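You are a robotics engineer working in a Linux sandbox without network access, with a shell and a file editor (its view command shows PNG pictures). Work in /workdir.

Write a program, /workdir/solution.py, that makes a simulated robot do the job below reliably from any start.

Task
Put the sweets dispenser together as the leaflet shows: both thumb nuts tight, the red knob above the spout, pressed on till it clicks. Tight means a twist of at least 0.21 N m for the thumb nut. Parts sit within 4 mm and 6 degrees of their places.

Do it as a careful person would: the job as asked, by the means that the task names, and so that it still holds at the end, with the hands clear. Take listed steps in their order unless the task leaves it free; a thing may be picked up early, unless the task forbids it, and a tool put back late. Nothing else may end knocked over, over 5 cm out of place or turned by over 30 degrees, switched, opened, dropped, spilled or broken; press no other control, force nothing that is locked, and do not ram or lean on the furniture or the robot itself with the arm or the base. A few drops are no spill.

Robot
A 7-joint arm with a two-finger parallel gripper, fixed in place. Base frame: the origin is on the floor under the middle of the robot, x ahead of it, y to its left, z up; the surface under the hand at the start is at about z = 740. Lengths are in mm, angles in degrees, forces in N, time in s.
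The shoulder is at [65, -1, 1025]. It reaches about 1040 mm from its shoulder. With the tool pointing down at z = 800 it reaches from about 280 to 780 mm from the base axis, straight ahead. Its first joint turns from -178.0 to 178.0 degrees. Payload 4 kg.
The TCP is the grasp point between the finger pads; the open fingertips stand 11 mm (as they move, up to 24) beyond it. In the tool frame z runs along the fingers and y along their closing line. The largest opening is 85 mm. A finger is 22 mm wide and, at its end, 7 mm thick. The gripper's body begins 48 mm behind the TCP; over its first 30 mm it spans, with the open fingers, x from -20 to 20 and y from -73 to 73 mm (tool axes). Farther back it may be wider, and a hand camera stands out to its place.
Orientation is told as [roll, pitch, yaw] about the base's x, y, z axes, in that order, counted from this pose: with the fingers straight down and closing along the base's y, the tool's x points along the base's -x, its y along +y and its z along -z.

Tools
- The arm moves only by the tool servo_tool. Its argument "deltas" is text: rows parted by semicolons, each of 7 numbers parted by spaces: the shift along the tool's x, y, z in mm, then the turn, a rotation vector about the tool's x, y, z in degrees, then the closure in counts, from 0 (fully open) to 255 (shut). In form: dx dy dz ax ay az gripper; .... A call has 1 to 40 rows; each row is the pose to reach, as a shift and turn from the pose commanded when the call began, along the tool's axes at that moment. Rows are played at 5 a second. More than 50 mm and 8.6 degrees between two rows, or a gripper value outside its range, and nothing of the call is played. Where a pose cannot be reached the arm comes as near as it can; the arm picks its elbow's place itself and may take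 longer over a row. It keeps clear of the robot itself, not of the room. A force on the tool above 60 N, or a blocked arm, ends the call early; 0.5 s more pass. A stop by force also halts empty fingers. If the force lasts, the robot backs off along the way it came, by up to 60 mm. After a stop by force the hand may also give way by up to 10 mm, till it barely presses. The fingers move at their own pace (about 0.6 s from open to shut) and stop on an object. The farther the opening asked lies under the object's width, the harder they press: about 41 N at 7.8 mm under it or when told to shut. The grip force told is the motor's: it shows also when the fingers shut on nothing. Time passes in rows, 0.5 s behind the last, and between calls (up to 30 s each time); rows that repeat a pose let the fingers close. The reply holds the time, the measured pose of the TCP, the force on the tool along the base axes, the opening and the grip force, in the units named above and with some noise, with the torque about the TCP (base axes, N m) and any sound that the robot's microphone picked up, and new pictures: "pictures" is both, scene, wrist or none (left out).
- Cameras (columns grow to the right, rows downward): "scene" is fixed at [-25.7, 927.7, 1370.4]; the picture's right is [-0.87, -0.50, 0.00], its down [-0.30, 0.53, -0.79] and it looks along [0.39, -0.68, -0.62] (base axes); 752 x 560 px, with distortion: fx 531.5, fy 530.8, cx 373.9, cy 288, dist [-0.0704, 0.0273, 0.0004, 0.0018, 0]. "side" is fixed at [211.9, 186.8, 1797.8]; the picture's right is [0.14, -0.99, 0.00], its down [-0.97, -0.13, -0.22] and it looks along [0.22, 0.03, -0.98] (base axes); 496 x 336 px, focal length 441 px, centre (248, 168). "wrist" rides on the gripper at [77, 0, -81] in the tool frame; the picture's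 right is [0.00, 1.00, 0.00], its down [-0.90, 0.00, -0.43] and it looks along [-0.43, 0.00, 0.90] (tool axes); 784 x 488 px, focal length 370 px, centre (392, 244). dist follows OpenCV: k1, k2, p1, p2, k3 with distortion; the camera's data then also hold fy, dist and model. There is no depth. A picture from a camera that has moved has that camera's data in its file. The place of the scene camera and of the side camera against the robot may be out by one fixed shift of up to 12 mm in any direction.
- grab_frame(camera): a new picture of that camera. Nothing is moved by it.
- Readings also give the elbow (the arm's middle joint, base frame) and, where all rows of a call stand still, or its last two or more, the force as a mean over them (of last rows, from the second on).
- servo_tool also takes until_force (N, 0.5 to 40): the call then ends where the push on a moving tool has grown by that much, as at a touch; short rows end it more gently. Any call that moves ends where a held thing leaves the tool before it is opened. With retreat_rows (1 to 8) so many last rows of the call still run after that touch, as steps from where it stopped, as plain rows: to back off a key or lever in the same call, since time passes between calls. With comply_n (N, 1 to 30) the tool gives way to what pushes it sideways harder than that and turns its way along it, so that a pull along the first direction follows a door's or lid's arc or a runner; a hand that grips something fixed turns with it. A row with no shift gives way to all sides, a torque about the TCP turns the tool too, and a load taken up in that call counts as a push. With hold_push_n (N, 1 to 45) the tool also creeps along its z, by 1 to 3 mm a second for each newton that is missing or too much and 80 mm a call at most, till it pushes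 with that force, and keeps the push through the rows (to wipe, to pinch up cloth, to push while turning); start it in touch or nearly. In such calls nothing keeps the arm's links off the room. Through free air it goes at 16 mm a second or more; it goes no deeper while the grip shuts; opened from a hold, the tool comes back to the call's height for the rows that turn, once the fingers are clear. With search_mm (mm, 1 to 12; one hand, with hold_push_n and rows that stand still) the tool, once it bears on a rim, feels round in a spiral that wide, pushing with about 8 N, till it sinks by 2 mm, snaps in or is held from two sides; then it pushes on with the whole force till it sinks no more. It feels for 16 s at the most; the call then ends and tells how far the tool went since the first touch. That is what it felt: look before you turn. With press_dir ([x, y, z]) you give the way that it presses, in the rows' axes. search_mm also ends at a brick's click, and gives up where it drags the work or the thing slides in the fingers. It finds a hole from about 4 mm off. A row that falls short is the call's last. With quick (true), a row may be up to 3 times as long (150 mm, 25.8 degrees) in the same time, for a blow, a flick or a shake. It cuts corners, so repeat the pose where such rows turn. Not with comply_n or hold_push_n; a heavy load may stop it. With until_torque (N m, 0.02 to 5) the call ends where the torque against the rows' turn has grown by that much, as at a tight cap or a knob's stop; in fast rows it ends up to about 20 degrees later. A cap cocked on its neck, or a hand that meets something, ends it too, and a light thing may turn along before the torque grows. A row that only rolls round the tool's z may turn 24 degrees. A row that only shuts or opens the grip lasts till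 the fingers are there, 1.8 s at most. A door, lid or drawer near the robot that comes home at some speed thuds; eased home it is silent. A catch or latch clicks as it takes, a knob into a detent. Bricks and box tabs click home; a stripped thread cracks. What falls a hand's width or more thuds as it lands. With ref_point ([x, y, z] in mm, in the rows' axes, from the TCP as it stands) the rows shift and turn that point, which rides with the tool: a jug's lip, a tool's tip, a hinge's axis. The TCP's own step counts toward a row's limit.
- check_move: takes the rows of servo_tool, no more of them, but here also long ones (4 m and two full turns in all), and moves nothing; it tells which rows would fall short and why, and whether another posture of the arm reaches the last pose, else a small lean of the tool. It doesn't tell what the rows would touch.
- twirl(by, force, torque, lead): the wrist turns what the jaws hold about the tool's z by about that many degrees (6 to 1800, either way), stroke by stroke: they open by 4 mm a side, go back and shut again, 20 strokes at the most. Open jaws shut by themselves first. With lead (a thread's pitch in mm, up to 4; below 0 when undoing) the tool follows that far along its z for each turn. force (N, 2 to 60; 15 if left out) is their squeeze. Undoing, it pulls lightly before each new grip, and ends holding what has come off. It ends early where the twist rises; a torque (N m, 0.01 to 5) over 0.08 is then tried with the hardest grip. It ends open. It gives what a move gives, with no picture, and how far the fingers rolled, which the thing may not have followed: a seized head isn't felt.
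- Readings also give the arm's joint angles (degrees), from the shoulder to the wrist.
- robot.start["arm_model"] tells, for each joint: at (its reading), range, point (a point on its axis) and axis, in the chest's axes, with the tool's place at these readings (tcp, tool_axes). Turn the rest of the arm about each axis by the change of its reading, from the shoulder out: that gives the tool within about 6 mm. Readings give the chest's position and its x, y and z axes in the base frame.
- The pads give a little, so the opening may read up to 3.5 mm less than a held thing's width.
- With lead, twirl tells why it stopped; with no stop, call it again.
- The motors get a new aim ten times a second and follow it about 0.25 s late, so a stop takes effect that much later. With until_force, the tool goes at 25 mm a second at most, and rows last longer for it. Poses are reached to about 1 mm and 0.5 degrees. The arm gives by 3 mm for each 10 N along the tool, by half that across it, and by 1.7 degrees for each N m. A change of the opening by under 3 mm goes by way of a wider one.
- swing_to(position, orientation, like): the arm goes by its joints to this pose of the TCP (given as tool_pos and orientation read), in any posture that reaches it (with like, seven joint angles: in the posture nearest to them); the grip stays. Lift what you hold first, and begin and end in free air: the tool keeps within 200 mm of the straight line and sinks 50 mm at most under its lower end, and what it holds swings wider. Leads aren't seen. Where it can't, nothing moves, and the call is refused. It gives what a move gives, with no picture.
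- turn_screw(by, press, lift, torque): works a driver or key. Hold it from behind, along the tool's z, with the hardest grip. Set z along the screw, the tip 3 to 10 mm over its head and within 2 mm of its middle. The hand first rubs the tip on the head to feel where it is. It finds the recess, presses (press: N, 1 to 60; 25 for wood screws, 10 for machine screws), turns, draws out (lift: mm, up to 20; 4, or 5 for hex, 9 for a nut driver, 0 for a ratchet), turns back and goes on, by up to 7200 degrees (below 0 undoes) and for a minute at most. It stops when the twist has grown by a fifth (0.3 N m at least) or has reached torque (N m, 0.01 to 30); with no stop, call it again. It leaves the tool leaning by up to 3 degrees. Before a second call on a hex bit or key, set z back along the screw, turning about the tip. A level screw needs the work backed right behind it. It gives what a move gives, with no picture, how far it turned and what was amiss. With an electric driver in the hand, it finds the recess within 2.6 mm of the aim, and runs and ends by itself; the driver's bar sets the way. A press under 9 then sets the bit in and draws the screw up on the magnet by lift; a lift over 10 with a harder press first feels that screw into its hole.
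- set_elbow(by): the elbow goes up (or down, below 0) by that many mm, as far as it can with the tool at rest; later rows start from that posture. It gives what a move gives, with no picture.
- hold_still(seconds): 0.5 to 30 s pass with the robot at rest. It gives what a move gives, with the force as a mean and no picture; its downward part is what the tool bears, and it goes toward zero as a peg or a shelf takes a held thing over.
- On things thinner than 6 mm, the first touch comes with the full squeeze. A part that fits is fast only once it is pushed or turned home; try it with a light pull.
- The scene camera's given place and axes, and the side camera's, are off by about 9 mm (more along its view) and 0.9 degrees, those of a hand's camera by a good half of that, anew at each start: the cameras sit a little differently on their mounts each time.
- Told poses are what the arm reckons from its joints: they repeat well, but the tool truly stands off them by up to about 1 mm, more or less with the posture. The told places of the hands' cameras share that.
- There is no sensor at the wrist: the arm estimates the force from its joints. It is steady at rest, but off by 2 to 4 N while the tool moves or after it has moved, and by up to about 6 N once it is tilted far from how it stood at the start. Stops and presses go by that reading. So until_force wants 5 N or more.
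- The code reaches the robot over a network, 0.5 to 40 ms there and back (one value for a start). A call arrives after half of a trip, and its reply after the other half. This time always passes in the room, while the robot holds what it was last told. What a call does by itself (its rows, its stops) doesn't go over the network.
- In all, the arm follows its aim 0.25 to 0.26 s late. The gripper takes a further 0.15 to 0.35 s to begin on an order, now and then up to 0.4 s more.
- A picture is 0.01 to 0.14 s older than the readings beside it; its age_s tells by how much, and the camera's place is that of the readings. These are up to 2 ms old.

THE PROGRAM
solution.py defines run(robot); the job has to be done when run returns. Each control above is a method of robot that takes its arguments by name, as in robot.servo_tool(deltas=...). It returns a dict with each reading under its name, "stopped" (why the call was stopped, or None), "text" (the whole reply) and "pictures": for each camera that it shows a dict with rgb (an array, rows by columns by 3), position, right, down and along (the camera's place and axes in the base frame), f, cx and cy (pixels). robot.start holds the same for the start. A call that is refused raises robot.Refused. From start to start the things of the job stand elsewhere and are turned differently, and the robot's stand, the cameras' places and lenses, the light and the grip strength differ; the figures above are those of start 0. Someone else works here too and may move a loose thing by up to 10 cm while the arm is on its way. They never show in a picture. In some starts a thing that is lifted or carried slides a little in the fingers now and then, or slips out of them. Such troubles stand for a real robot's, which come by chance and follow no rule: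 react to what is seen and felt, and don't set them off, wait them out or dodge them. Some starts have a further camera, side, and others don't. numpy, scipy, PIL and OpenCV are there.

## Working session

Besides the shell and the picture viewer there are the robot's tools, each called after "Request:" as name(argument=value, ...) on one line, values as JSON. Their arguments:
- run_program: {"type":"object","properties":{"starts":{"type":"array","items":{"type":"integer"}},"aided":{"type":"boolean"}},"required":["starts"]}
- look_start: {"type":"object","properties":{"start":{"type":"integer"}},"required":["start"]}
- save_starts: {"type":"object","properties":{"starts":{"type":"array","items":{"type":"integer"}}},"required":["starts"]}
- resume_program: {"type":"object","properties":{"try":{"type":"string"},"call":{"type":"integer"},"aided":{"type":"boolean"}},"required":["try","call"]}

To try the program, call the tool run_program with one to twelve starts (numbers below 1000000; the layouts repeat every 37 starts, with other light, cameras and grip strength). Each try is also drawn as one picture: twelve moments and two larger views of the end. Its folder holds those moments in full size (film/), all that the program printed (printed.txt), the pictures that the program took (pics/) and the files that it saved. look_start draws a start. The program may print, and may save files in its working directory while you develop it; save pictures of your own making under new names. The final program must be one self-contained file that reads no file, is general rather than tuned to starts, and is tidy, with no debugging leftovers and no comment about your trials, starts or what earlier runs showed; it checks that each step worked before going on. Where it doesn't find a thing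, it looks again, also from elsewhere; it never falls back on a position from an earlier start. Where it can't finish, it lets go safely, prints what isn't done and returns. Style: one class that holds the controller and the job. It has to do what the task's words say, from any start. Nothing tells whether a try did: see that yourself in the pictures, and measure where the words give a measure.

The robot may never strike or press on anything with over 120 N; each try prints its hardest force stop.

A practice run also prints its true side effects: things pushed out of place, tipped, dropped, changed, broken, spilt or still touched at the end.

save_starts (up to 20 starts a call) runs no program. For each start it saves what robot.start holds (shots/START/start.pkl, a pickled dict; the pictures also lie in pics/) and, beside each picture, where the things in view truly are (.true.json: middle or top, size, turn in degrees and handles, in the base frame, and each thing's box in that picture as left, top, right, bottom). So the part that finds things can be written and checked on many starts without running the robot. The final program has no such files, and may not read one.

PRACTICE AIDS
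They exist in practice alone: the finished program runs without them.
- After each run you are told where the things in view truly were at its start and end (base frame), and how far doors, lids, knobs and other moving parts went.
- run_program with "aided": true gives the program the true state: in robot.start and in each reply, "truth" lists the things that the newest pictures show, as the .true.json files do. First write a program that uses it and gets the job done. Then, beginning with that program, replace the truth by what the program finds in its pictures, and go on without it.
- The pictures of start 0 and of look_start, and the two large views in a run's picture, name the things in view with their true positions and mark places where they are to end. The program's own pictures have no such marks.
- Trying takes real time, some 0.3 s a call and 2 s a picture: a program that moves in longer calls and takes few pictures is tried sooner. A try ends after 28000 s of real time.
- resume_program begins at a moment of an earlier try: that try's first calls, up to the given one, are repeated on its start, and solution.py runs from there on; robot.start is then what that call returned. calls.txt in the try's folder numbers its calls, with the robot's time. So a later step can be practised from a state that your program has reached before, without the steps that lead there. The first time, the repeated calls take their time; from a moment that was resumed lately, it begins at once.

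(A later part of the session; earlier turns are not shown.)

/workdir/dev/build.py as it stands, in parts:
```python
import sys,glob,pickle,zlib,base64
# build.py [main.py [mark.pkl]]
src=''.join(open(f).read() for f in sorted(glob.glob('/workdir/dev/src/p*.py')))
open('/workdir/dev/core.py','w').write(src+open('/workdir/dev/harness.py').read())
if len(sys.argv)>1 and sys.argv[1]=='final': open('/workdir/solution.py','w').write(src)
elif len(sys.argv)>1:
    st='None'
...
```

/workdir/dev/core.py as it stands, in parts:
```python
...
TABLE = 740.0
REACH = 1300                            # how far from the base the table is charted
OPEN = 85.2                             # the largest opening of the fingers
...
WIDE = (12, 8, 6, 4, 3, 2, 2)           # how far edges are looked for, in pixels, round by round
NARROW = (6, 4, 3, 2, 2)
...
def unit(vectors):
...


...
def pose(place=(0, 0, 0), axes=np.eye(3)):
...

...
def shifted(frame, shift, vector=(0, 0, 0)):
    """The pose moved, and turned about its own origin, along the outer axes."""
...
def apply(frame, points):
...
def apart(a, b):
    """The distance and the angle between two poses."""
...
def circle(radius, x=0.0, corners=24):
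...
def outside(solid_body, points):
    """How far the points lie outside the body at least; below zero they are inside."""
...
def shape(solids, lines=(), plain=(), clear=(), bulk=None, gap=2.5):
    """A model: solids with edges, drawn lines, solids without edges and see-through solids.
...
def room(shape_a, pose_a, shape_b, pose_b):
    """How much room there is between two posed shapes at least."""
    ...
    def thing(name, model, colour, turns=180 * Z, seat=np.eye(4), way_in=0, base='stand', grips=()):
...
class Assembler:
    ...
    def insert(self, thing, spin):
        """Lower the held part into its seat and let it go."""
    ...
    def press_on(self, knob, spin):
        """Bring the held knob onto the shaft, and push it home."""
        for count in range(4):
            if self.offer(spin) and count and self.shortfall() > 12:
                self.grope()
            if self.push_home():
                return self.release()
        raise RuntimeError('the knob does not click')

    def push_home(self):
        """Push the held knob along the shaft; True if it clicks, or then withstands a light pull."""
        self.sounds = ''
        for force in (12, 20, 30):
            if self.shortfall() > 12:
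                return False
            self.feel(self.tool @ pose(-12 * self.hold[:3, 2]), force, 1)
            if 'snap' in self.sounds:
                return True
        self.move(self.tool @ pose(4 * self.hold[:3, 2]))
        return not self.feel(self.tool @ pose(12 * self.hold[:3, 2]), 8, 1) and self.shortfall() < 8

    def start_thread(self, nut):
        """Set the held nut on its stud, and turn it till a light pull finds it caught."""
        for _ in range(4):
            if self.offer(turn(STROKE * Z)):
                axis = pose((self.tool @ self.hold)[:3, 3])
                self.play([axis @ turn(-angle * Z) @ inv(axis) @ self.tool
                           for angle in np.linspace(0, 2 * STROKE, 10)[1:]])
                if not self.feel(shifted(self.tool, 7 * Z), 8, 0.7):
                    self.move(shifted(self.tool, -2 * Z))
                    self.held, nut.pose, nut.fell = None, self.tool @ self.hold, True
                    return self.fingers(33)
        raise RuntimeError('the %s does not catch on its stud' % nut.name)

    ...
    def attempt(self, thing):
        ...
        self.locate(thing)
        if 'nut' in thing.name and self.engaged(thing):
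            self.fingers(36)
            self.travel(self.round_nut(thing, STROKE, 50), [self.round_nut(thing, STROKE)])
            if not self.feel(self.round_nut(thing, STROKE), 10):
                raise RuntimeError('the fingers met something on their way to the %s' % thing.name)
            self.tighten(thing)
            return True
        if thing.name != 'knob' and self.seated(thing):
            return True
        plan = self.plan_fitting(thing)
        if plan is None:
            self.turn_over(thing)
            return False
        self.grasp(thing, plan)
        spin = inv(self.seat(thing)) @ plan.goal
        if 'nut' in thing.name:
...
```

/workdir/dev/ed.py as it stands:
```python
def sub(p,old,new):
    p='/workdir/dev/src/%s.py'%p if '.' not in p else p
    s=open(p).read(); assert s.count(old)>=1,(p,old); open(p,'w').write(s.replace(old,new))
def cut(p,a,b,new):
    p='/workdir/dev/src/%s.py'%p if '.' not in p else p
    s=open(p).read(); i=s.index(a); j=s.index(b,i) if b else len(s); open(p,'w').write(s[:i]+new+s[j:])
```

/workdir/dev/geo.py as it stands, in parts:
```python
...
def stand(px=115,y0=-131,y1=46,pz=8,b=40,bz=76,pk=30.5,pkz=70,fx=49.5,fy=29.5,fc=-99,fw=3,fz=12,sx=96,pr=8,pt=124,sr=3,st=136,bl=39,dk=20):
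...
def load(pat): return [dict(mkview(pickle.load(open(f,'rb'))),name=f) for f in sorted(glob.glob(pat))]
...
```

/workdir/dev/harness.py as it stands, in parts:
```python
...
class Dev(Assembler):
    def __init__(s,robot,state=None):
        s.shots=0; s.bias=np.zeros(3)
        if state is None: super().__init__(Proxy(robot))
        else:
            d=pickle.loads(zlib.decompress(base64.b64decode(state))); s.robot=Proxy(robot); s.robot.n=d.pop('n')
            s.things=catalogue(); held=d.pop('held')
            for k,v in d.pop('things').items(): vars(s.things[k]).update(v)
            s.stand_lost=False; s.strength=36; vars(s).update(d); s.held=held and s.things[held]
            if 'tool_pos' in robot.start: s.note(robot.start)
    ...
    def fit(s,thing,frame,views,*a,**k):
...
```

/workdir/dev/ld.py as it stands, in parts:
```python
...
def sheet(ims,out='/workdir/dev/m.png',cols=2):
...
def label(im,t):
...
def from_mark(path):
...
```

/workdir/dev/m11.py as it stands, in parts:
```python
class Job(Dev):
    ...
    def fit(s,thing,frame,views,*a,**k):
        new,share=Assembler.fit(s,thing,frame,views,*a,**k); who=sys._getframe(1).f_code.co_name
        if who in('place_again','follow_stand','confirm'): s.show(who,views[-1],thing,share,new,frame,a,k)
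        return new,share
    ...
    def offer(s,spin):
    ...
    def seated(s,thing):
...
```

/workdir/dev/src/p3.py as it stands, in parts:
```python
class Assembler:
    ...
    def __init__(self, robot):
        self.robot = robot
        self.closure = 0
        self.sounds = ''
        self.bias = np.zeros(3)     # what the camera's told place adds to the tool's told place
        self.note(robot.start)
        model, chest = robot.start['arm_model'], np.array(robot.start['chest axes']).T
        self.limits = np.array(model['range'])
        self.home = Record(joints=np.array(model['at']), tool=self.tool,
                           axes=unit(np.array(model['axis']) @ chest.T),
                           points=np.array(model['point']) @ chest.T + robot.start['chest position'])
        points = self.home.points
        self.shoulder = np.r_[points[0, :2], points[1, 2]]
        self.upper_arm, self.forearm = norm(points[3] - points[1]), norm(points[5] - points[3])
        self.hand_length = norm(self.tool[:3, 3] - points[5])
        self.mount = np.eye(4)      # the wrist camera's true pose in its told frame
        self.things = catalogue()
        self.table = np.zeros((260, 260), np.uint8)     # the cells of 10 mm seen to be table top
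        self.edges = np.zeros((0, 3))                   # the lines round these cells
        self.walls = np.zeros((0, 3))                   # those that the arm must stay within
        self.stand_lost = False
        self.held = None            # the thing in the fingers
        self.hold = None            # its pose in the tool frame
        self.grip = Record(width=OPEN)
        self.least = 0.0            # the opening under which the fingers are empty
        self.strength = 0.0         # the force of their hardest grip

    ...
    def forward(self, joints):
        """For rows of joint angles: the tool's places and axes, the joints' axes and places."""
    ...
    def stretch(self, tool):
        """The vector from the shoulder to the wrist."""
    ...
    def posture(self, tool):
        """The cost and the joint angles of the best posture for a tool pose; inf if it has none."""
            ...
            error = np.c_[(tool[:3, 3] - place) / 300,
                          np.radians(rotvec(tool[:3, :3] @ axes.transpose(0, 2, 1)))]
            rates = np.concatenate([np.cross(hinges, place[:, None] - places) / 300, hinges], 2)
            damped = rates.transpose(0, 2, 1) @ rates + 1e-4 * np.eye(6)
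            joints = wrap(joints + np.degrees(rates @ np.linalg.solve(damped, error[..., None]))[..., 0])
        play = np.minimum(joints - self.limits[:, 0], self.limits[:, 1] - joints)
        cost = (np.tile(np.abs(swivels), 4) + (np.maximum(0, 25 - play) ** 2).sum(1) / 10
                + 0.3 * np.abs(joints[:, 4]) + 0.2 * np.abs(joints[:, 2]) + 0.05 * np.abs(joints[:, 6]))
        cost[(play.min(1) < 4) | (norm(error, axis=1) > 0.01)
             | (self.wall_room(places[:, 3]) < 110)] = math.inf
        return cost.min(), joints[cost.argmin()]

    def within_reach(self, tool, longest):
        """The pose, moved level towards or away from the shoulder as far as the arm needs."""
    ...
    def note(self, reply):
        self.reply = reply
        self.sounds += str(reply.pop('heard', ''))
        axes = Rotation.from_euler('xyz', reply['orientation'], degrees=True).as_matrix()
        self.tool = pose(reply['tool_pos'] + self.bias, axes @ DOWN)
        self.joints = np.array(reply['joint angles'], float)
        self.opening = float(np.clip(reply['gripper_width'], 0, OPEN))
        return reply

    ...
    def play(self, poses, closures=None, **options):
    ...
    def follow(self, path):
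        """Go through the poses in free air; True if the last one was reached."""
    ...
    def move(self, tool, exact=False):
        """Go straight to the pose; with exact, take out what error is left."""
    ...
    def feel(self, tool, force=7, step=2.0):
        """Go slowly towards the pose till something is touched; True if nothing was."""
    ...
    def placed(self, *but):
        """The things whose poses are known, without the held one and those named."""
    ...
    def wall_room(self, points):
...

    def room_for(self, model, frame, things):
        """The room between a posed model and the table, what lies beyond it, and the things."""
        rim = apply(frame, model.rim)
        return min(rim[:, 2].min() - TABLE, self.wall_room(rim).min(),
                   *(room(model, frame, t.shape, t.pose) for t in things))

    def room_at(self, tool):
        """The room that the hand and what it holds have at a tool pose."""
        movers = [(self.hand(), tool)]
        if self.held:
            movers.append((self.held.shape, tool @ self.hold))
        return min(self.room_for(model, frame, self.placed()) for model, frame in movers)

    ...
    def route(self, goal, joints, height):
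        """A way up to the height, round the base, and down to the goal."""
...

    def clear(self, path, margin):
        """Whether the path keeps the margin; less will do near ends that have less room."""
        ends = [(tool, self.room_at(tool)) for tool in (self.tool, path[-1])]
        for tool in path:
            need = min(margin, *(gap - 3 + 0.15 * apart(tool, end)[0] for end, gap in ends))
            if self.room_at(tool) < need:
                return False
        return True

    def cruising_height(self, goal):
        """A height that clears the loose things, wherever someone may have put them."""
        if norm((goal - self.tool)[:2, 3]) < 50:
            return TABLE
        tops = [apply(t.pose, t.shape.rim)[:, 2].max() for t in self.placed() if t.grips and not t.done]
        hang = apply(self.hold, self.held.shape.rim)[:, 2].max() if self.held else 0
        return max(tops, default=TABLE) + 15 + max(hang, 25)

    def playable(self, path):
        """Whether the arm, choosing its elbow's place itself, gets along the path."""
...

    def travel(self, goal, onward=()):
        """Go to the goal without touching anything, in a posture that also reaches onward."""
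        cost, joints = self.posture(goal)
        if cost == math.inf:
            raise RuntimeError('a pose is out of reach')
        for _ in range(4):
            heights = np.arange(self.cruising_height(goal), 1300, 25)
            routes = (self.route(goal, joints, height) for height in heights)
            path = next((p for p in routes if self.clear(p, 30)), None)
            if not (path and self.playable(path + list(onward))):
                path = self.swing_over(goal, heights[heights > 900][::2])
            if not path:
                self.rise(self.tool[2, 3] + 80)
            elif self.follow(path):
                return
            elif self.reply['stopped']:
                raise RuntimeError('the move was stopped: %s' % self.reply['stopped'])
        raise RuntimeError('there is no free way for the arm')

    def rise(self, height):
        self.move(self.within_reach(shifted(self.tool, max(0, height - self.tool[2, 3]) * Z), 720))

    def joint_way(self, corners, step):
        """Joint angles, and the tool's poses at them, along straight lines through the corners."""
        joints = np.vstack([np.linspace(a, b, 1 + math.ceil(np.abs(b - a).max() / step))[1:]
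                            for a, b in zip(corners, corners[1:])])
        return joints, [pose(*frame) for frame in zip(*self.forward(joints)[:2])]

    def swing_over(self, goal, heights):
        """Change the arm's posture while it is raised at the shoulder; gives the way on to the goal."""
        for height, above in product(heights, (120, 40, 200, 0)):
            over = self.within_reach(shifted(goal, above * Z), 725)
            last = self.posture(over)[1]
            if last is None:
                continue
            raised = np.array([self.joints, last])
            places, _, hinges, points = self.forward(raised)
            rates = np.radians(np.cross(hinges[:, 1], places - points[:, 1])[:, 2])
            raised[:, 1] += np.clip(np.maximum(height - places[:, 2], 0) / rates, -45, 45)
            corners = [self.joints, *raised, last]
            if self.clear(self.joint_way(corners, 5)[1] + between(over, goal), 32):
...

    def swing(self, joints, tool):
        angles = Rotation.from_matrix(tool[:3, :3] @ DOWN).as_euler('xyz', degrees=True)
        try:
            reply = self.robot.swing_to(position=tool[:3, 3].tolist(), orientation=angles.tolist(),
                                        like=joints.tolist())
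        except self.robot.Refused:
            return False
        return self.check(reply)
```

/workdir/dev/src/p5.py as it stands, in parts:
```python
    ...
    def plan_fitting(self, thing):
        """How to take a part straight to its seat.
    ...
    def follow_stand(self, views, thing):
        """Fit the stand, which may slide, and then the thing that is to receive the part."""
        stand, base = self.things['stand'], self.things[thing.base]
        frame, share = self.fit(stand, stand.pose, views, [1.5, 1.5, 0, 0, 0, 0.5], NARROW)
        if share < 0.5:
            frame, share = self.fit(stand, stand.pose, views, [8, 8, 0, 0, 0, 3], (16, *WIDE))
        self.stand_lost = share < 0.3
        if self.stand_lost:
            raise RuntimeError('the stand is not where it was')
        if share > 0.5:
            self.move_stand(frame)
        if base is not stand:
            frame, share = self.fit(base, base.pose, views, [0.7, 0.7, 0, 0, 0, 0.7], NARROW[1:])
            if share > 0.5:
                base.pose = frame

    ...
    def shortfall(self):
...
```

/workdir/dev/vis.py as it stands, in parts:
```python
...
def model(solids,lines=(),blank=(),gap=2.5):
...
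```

View /workdir/runs/043_start24/film.png

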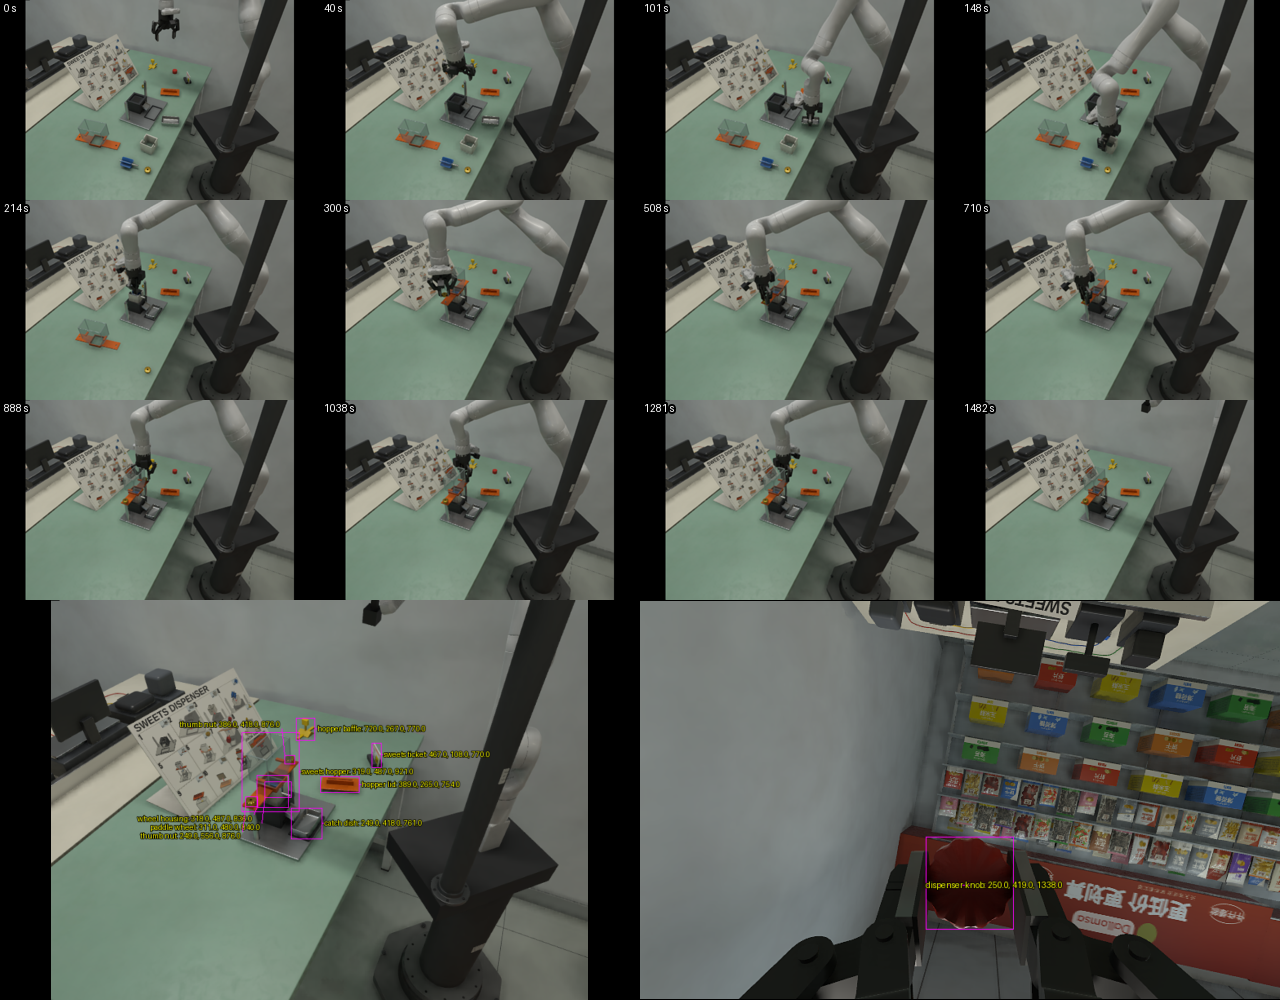

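View /workdir/shots/0/pics/000_scene.png

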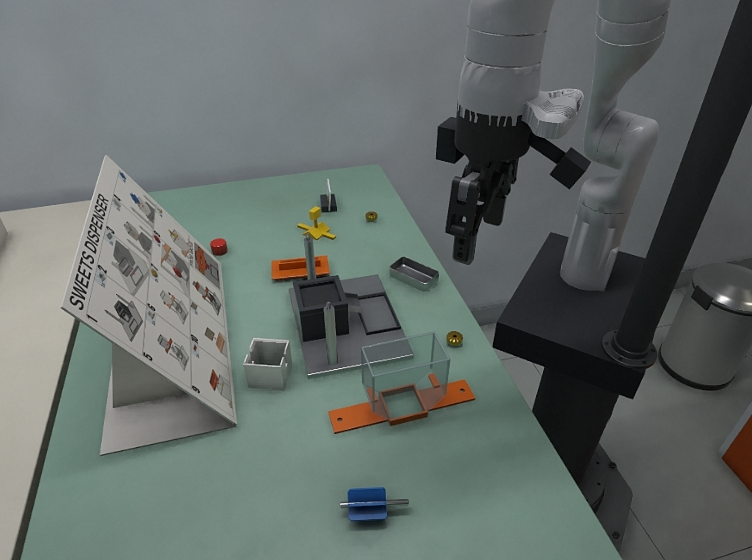

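```bash
cd /workdir; ls shots/0/pics shots/24/pics; python3 - <<'E'
import pickle,numpy as np
np.set_printoptions(suppress=True,precision=1)
for n in range(37):
    s=pickle.load(open('/workdir/shots/%d/start.pkl'%n,'rb')); P=s['pictures']
    print(n,np.array(P['scene']['position']),np.array(P['side']['position']) if 'side' in P else None,np.array(s['tool_pos']),np.array(s['chest position']), end=' | ' if n%2==0 else '\n')
E
```

```text
shots/0/pics:
000_scene.json
000_scene.png
000_scene.true.json
000_side.json
000_side.png
000_side.true.json
000_wrist.json
000_wrist.png
000_wrist.true.json

shots/24/pics:
000_scene.json
000_scene.png
000_scene.true.json
000_side.json
000_side.png
000_side.true.json
000_wrist.json
000_wrist.png
000_wrist.true.json
0 [ -25.7  927.7 1370.4] [ 211.9  186.8 1797.8] [ 148.2  434.6 1052.7] [   0.1    0.1 1024.8] | 1 [-363.6  314.7 1530.7] [ 413.3  537.6 1860.1] [ 363.1  282.1 1013.4] [  -0.     0.1 1024.7]
2 [-481.7  572.8 1370.3] [ 284.8 -149.8 2113.6] [ 386.9  293.9 1042.6] [  -0.1    0.1 1024.9] | 3 [-170.2  395.7 1682. ] [ 467.1  367.  1870.2] [ 447.3  108.1 1106.4] [   0.    -0.1 1024.8]
4 [-259.1  570.6 1660.1] [ 232.9  478.8 2237.2] [506.  199.  996.7] [   0.2   -0.1 1024.9] | 5 [ 503.4 -191.8 1668.3] [ 162.5   73.6 2139.5] [ 159.   454.9 1050.5] [  -0.1   -0.2 1024.8]
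6 [-259.   636.1 1486.7] [ 150.4  305.9 1811. ] [ 329.5  345.7 1028.9] [   0.2    0.1 1024.6] | 7 [-246.   350.7 1579.6] [ 357.9  122.5 1853.4] [ 142.7  414.4 1081.5] [   0.1    0.1 1024.9]
8 [ 492.9 -308.3 1642.6] [ 384.9   90.1 2194.5] [ 306.5  343.3 1101. ] [   0.     0.  1024.7] | 9 [-213.7  564.5 1561.9] [ 261.5  291.3 1814.9] [ 449.1  -97.9 1032.9] [   0.     0.2 1024.7]
10 [ -90.1  745.4 1538.1] [ 172.4  301.4 1820.4] [ 438.2 -139.6 1081.1] [  -0.1    0.1 1025. ] | 11 [1085.8  526.5 1439.6] [ 166.3  164.3 2161.9] [  54.9  456.  1015.5] [  -0.1    0.1 1024.7]
12 [-468.8  611.5 1674.9] [ 238.8  210.3 1785. ] [ 459.6  -12.5 1032.6] [   0.     0.1 1024.9] | 13 [-110.5  506.6 1582.6] [ 514.4   30.7 1790.4] [ 459.5  -20.8 1030.8] [  -0.    -0.2 1024.9]
14 [-600.8  836.7 1720.8] [ -68.4  437.2 1785.7] [ 495.4   59.2 1068.8] [   0.2    0.  1024.7] | 15 [  86.5 -561.6 1605.3] [ 553.2  -55.6 1843.9] [ 440.5  131.  1035.5] [   0.    -0.2 1024.6]
16 [  87.6  898.9 1598.1] [ 182.   301.3 1856.2] [ 414.6 -111.5 1077.1] [  -0.1    0.1 1024.8] | 17 [ 248.   437.8 1672.1] [ -13.  -183.5 2128.7] [ 431.1 -330.5 1078.8] [   0.     0.1 1024.7]
18 [-399.3  991.8 1576.8] [ 391.2  402.9 1904.2] [ 532.3 -106.4 1007.2] [  -0.1    0.2 1024.9] | 19 [ 135.7  370.4 1613.2] [ 585.5  -59.  1780.9] [ 319.1 -331.5 1066.9] [  -0.     0.  1024.8]
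20 [ 927.1  792.6 1513.8] [ 163.2   18.6 1820.3] [ 119.7  427.4 1085.9] [  -0.1   -0.  1024.9] | 21 [-406.6  673.7 1469.6] [ 701.4  569.5 1803.5] [ 291.8  355.8 1060.8] [   0.2    0.1 1024.8]
22 [   1.6  581.9 1591.4] [  79.3  230.3 2174.3] [ 448.6  -13.7 1076.5] [   0.1    0.  1024.6] | 23 [ 393.2 -266.1 1610.9] [ 132.9  -31.2 2128.1] [ 259.   364.  1017.7] [  -0.1    0.  1024.8]
24 [-447.4  650.7 1470.4] [ 168.1  120.  1853. ] [ 466.   271.7 1063.5] [   0.     0.1 1025. ] | 25 [-531.5  468.  1896.1] [  90.4  313.  1846.5] [ 454.3   91.5 1106.1] [  -0.1   -0.  1024.8]
26 [-413.7  596.5 1434. ] [ 150.8  263.7 1843.1] [ 447.2   51.9 1090.5] [  -0.3   -0.1 1024.7] | 27 [ 458.5 -192.4 1632.8] [ 175.2  380.8 1774.8] [ 100.2  417.9 1020.3] [  -0.1   -0.  1024.8]
28 [-627.8  488.8 1623.7] [ 187.8  126.2 1774.5] [ 382.1  286.1 1034.3] [   0.2   -0.  1024.9] | 29 [-371.9  722.9 1452.3] [ 312.1   62.3 1768.6] [ 175.1  393.3 1024.3] [  -0.1   -0.1 1024.8]
30 [-403.5  635.5 1398.8] [ 275.3  100.9 1803.8] [ 442.6  315.1 1064. ] [  -0.    -0.  1024.6] | 31 [1074.2  642.8 1489.9] [ 246.7 -104.7 1843.3] [ 138.6  438.8 1044.6] [   0.3   -0.1 1024.6]
32 [-239.   539.5 1615.2] [ 128.2 -136.1 2118.1] [ 359.5  257.  1011.7] [  -0.1   -0.1 1024.8] | 33 [-405.2  380.7 1418.1] [ 436.7   56.6 1797.4] [ 369.6  273.5 1000.7] [   0.     0.  1024.8]
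34 [-370.7  522.3 1539.4] [-133.4  377.1 2153.9] [ 525.7   10.4 1020.9] [   0.1    0.  1024.8] | 35 [ 327.9  781.8 1609.6] [ 668.2   82.1 1898. ] [ 522.  -150.4 1031.5] [  -0.1    0.1 1024.7]
36 [-162.7  695.7 1606.8] [ 271.4  198.6 1860.9] [ 103.4  361.2 1082.8] [  -0.    -0.  1024.7] | 
```

```bash
cd /workdir/dev; python3 - <<'E'
from ld import *
def cam(n):
    P=pickle.load(open('/workdir/shots/%d/start.pkl'%n,'rb'))['pictures']['scene']
    K=np.array([[P['f'],0,P['cx']],[0,P.get('fy',P['f']),P['cy']],[0,0,1]]); return P,K,np.array(P.get('dist',[0]*5),float),np.c_[P['right'],P['down'],P['along']]
P,K,D,R=cam(0)
def back(u,z=740):
    x=cv2.undistortPoints(np.array([[u]],float),K,D)[0,0]; r=R@[*x,1]; return (P['position']+r*(z-P['position'][2])/r[2]).round(0)
for u in [(630,347),(586,276),(497,322),(550,233),(645,371),(617,338),(645,347)]: print(u,back(u))
m=back((630,347)); ims=[]
for n in (0,8,11,15,24,26,20,31,35):
    P,K,D,R=cam(n); im=P['rgb'].copy()
    for c in (m[:2],):
      pts=np.array([[*c,z] for z in range(740,1700,20)],float); q=(pts-P['position'])@R; q=q[(q[:,2]>100)&(np.abs(q[:,:2]/q[:,2:]).max(1)<1.1)]
      if len(q):
        for u in cv2.projectPoints(q,np.zeros(3),np.zeros(3),K,D)[0][:,0]: cv2.circle(im,tuple(u.astype(int)),3,(255,0,255),-1)
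    ims.append(label(cv2.resize(im,(430,320)),str(n)))
sheet(ims,cols=3)
E
```

```text
(630, 347) [-87. 152. 740.]
(586, 276) [ 25. -18. 740.]
(497, 322) [134. 204. 740.]
(550, 233) [ 131. -143.  740.]
(645, 371) [-118.  199.  740.]
(617, 338) [-63. 140. 740.]
(645, 347) [-109.  140.  740.]
```

View /workdir/dev/m.png

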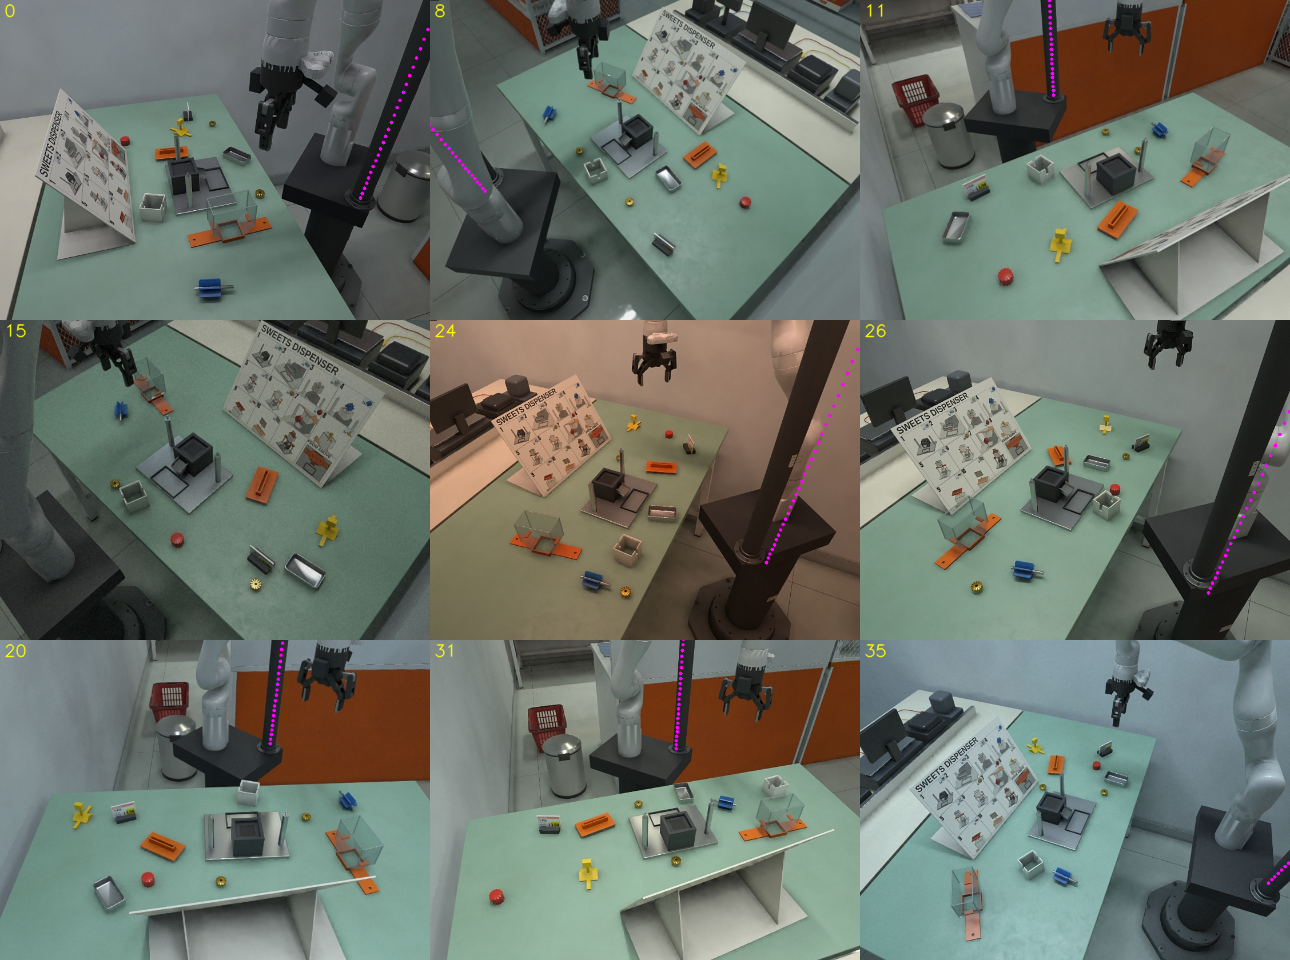

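```bash
cd /workdir/dev; python3 - <<'E'
from ld import *
def cam(n):
    P=pickle.load(open('/workdir/shots/%d/start.pkl'%n,'rb'))['pictures']['scene']
    K=np.array([[P['f'],0,P['cx']],[0,P.get('fy',P['f']),P['cy']],[0,0,1]]); return P,K,np.array(P.get('dist',[0]*5),float),np.c_[P['right'],P['down'],P['along']]
M=[];b=[]
for n,(u,v) in {0:(360,198),24:(320,233),26:(337,257),20:(270,109),31:(249,110),11:(193,99)}.items():
    P,K,D,R=cam(n); h,w=P['rgb'].shape[:2]; x=cv2.undistortPoints(np.array([[(u*w/430,v*h/320)]],float),K,D)[0,0]; r=unit(R@[*x,1]); Q=np.eye(3)-np.outer(r,r); M.append(Q); b.append(Q@P['position'])
m=np.linalg.lstsq(np.vstack(M),np.hstack(b),rcond=None)[0]; print(m,[norm(Q@m-c).round(0) for Q,c in zip(M,b)])
for run,mk in (('043_start24','knob460'),('043_start26','knob401'),('043_start26','knob444'),('043_start8','knob334'),('043_start8','knob431')):
    B=from_mark('/workdir/runs/%s/mark_%s.pkl'%(run,mk)); k=B.things['knob']; p=B.plan_fitting(k)
    print(run,mk,round(p.cost),'stand',B.things['stand'].pose[:2,3].round(0))
    for name,t in (('hover',p.start@p.grip.tool@pose(-110*Z)),('pick',p.start@p.grip.tool),('pre',p.goal@pose(49*Z)@p.grip.tool),('seat',p.goal@p.grip.tool)):
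        c,j=B.posture(t); pl=B.forward(j[None])[3][0]; pts=np.vstack([np.linspace(pl[1],pl[3],10),np.linspace(pl[3],pl[5],10),np.linspace(pl[5],t[:3,3],10)])
        print('  ',name,round(c,0),j.round(0),'len %.0f'%norm(B.stretch(t)),'wrist',pl[5].round(0),'elbow',pl[3].round(0),'mast %.0f'%norm((pts-m)[:,:2],axis=1).min())
E
```

```text
[-57.74532215 171.63053382 750.59409585] [np.float64(27.0), np.float64(15.0), np.float64(14.0), np.float64(10.0), np.float64(8.0), np.float64(16.0)]
043_start24 knob460 148 stand [317. 489.]
   hover 29.0 [  41.   72.   -0.   36.   33.  103. -132.] len 701 wrist [ 588.  459. 1063.] elbow [ 366.  258. 1156.] mast 213
   pick 17.0 [  36.   70.   -0.   55.   35.   86. -138.] len 653 wrist [589. 381. 985.] elbow [ 385.  227. 1168.] mast 213
   pre 34.0 [ 99.  40.   0. 126.  88.  51.  56.] len 344 wrist [   3.  339. 1040.] elbow [  21.  269. 1346.] mast 94
   seat 30.0 [ 93.  42.   0. 121.  91.  50.  62.] len 375 wrist [  37.  374. 1040.] elbow [  49.  279. 1340.] mast 113
043_start26 knob401 176 stand [355. 453.]
   hover 41.0 [-11.  54.   0. 109. 135. -72. -14.] len 437 wrist [487. -79. 974.] elbow [ 392.  -68. 1273.] mast 212
   pick 36.0 [  1.  60.   0. 117. 119. -61.  -3.] len 396 wrist [441.   5. 919.] elbow [ 426.   -2. 1233.] mast 213
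   pre 25.0 [ 89.  34.   0. 121.  68.  45.  86.] len 375 wrist [  68.  370. 1089.] elbow [  71.  236. 1373.] mast 127
   seat 25.0 [ 84.  37.   0. 114.  67.  45.  93.] len 412 wrist [ 102.  404. 1089.] elbow [  92.  249. 1362.] mast 141
043_start26 knob444 163 stand [355. 453.]
   hover 28.0 [131.  51.   0. 123. -89. -60.   7.] len 364 wrist [-176.  272.  974.] elbow [-151.  253. 1287.] mast 22
   pick 22.0 [116.  60.   0. 117. -73. -59.   3.] len 393 wrist [-108.  340.  919.] elbow [ -97.  330. 1233.] mast 35
   pre 25.0 [ 89.  34.   0. 121.  68.  45.  86.] len 375 wrist [  68.  370. 1089.] elbow [  71.  236. 1373.] mast 127
   seat 25.0 [ 84.  37.   0. 114.  67.  45.  93.] len 412 wrist [ 102.  404. 1089.] elbow [  92.  249. 1362.] mast 141
043_start8 knob334 162 stand [423. 383.]
   hover 7.0 [ 22.  52.   0. 120. -24. -52.   4.] len 379 wrist [407. 144. 974.] elbow [ 368.  121. 1285.] mast 213
   pick 7.0 [ 18.  62.  -0. 101. -22. -44.   7.] len 477 wrist [502. 145. 919.] elbow [ 417.  110. 1219.] mast 213
   pre 45.0 [ 76.  30.   0. 132.  88.  39.  76.] len 313 wrist [ 136.  297. 1088.] elbow [ 118.  204. 1388.] mast 162
   seat 32.0 [ 71.  33.   0. 124.  85.  38.  85.] len 355 wrist [ 170.  332. 1088.] elbow [ 137.  215. 1378.] mast 171
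043_start8 knob431 183 stand [425. 386.]
   hover 49.0 [ 64.  52.   0. 136. -74. -62. -10.] len 291 wrist [186. 257. 972.] elbow [ 212.  295. 1283.] mast 187
   pick 24.0 [ 47.  61.   0. 128. -57. -65.  -9.] len 337 wrist [278. 232. 917.] elbow [ 317.  264. 1227.] mast 209
   pre 45.0 [ 74.  31.   0. 132.  90.  38.  75.] len 314 wrist [ 142.  297. 1085.] elbow [ 123.  206. 1386.] mast 165
   seat 32.0 [ 71.  33.   0. 124.  87.  37.  84.] len 357 wrist [ 177.  332. 1085.] elbow [ 142.  217. 1376.] mast 174
```

```bash
cd /workdir
cat dev/t15.py; python3 - <<'E'
import sys; sys.path.insert(0,'dev')
from ed import *
sub('p1',"""REACH = 1300 ""","""MAST = np.array([-55.0, 175.0])         # where the mast on the robot's own pedestal stands
REACH = 1300 """)
sub('p3',"""        cost[(play.min(1) < 4) | (norm(error, axis=1) > 0.01)
             | (self.wall_room(places[:, 3]) < 110)] = math.inf
""","""        gap = self.arm_room(places)
        cost += 0.6 * np.maximum(0, 70 - gap)
        cost[(play.min(1) < 4) | (norm(error, axis=1) > 0.01) | (gap < 5)] = math.inf
""")
sub('p3',"""        self.sounds = ''
""","""        self.clicked = False        # whether the knob was last heard to snap on, not to pop off
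""")
sub('p3',"""        self.sounds += str(reply.pop('heard', ''))
""","""        sounds = str(reply.pop('heard', ''))
        self.clicked = 'pop' not in sounds and (self.clicked or 'snap' in sounds)
""")
cut('p3',"    def room_for(","    def room_at(",'''    def arm_room(self, places):
        """For rows of the joints' places: the room that the upper arm and the forearm have."""
        points = np.vstack([np.linspace(places[:, i], places[:, i + 2], 7) for i in (1, 3)])
        points = points.reshape(-1, 3)
        gaps = [norm(points[:, :2] - MAST, axis=1) - 30, self.wall_room(points) - 35]
        gaps += [outside(t.shape.whole, apply(inv(t.pose), points)) for t in self.placed()
                 if t.name in ('leaflet', 'hopper')]
        return np.min(gaps, 0).reshape(-1, len(places)).min(0) - 50

    def room_for(self, model, frame, things):
        """The room between a posed model and the table, what lies round it, and the things."""
        rim = apply(frame, model.rim)
        poles = [norm(rim[:, :2] - pole, axis=1).min() - 50 for pole in (MAST, self.shoulder[:2])]
        return min(rim[:, 2].min() - TABLE, self.wall_room(rim).min(), *poles,
                   *(room(model, frame, t.shape, t.pose) for t in things))

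''')
cut('p3',"    def clear(","    def cruising_height(",'''    def clear(self, path, ends):
        """Whether the poses keep a margin; less will do near ends, (pose, room), that have less."""
        return all(self.room_at(tool) >= min(30, *(gap - 3 + 0.15 * apart(tool, end)[0]
                                                   for end, gap in ends)) for tool in path)

''')
cut('p3',"    def travel(","    def swing(",'''    def travel(self, goal, onward=()):
        """Go to the goal without touching anything, in a posture that also reaches onward."""
        cost, joints = self.posture(goal)
        if cost == math.inf:
            raise RuntimeError('a pose is out of reach')
        for count in range(4):
            ends = [(tool, self.room_at(tool)) for tool in (self.tool, goal)]
            heights = np.arange(self.cruising_height(goal), 1300, 25)
            routes = (self.route(goal, joints, height) for height in heights)
            path = next((p for p in routes if self.clear(p, ends)), None)
            if count % 2 == 0 and path and self.playable(path + list(onward)):
                arrived = self.follow(path)
            else:
                steps = self.joint_route(joints, ends, heights[0])
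                arrived = steps and all(self.swing(*step) for step in steps) and self.move(goal)
                if not steps:
                    self.rise(min(self.tool[2, 3] + 60, 1100))
            if arrived:
                return
            if self.reply['stopped']:
                raise RuntimeError('the move was stopped: %s' % self.reply['stopped'])
        raise RuntimeError('there is no free way for the arm')

    def rise(self, height):
        self.move(self.within_reach(shifted(self.tool, max(0, height - self.tool[2, 3]) * Z), 720))

    def joint_way(self, a, b, step):
        """On the straight line of joint angles from a to b: these, the tool's poses, the arm's room."""
        joints = np.linspace(a, b, 2 + int(np.abs(b - a).max() / step))[1:]
        places, axes, _, points = self.forward(joints)
        return joints, [pose(*frame) for frame in zip(places, axes)], self.arm_room(points)

    def joint_route(self, last, ends, height):
        """Joint angles and tool poses on a free way to the last angles, by two raised postures."""
        least = min(5, self.joint_way(self.joints, self.joints, 1)[2][0] - 3)

        def free(a, b, lowest=TABLE):
            _, tools, gaps = self.joint_way(a, b, 4)
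            return (gaps.min() > least and min(tool[2, 3] for tool in tools) > lowest
                    and self.clear(tools[::4] + tools, ends))

        def exits(joints):
            raised = [joints - [0, shoulder, 0, elbow, 0, 0, 0]
                      for shoulder, elbow in product((0, 8, 16, 28, 45), (0, 12, 25, 45))]
            return [other for other in raised if other[3] > 15 and free(joints, other)]

        pairs = sorted(product(exits(self.joints), exits(last)),
                       key=lambda pair: norm(np.diff([self.joints, *pair, last], axis=0), axis=1).sum())
        for first, second in pairs:
            if free(first, second, height - 10):
                corners = [self.joints, first, second, last]
                return [step for a, b in zip(corners, corners[1:]) if norm(b - a)
                        for step in zip(*self.joint_way(a, b, 45)[:2])]
        return []

''')
cut('p6',"    def push_home(","    def start_thread(",'''    def push_home(self):
        """Push the held knob along the shaft till it clicks; True if it has."""
        for force in (12, 20, 30):
            if not self.clicked and self.shortfall() < 12:
                self.feel(self.tool @ pose(-8 * self.hold[:3, 2]), force, 1)
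        return self.clicked

''')
sub('p6',"""        if thing.name != 'knob' and self.seated(thing):""","""        if self.seated(thing) and (self.clicked or thing.name != 'knob'):""")
sub('p6',"""            raise RuntimeError('the knob does not click')
        return True
""","""            raise RuntimeError('the knob does not click')
        return self.clicked or thing.name != 'knob'
""")
cut('p5',"        frame, share = self.fit(stand, stand.pose, views, [1.5, 1.5","        self.stand_lost = share",'''        frame, share = self.fit(stand, stand.pose, views, [1.5, 1.5, 0, 0, 0, 0.5], NARROW)
        for shift in (4 * Y, -4 * Y, 9 * Y, 15 * Y, 5 * X, -5 * X) if share < 0.8 else ():
            other, more = self.fit(stand, stand.pose @ pose(shift), views, [3, 3, 0, 0, 0, 1], WIDE[1:])
            if more > share + 0.08:
                frame, share = other, more
''')
sub('/workdir/dev/harness.py',"s.stand_lost=False;","s.stand_lost=False; s.clicked=False;")
sub('/workdir/dev/m11.py',"if who in('place_again','follow_stand','confirm'):","if who in('place_again','confirm') or who=='follow_stand' and (a[0][0]<3 or norm((new-thing.pose)[:3,3])>2 and share>.6):")
E
python3 dev/build.py
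```

```text
from ld import *
import json
# offline planning over layouts
for s in map(int,sys.argv[1:]):
    class R: start=pickle.load(open(f'/workdir/shots/{s}/start.pkl','rb')); Refused=Exception
    A=Dev(R()); T=[]
    for f in glob.glob(f'/workdir/shots/{s}/pics/*.true.json'):
        d=json.load(open(f)); d=d['things'] if isinstance(d,dict) else d
        for t in d:
            if 'centre' in t and not any(u['name']==t['name'] and norm(np.subtract(u['centre'],t['centre']))<3 for u in T): T.append(t)
    A.from_truth(T); st=A.things['stand'].pose
    if st is None: print(s,'no stand'); continue
    A.edges=np.array([[*-st[:2,1],100+st[:2,1]@A.shoulder[:2]*0+100]]); out=[]
    for th in A.things.values():
        if not th.grips: continue
        if th.pose is None: out.append(th.name+' ?')
        else:
            p=A.plan_fitting(th)
            if p is None:
                spot=A.free_spot(th); p=A.plan(th,th.grips,lambda g:A.resting_places(th,g,spot)); n=1
                while p is not None and n<4:
                    th.pose=p.goal
                    if slant(th.pose[:3,2])>8 and th.name!='wheel': out.append('(tilt %.0f)'%slant(th.pose[:3,2]))
                    q=A.plan_fitting(th)
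                    if q: break
                    spot=A.free_spot(th); p=A.plan(th,th.grips,lambda g:A.resting_places(th,g,spot)); n+=1
                out.append('%s REGRIP%d %s'%(th.name,n,p and '%d>%s'%(p.cost,q and round(q.cost))))
            elif p.cost>90 or th.name=='knob': out.append('%s %d(g%d %d %d)'%(th.name,p.cost,p.grip.cost,slant(-(p.start@p.grip.tool)[:3,2]),slant(-(p.goal@p.grip.tool)[:3,2])))
        th.pose=A.seat(th); th.done=True
    print(s,'r%.0f'%norm(st[:2,3]),'; '.join(out),flush=True)
```

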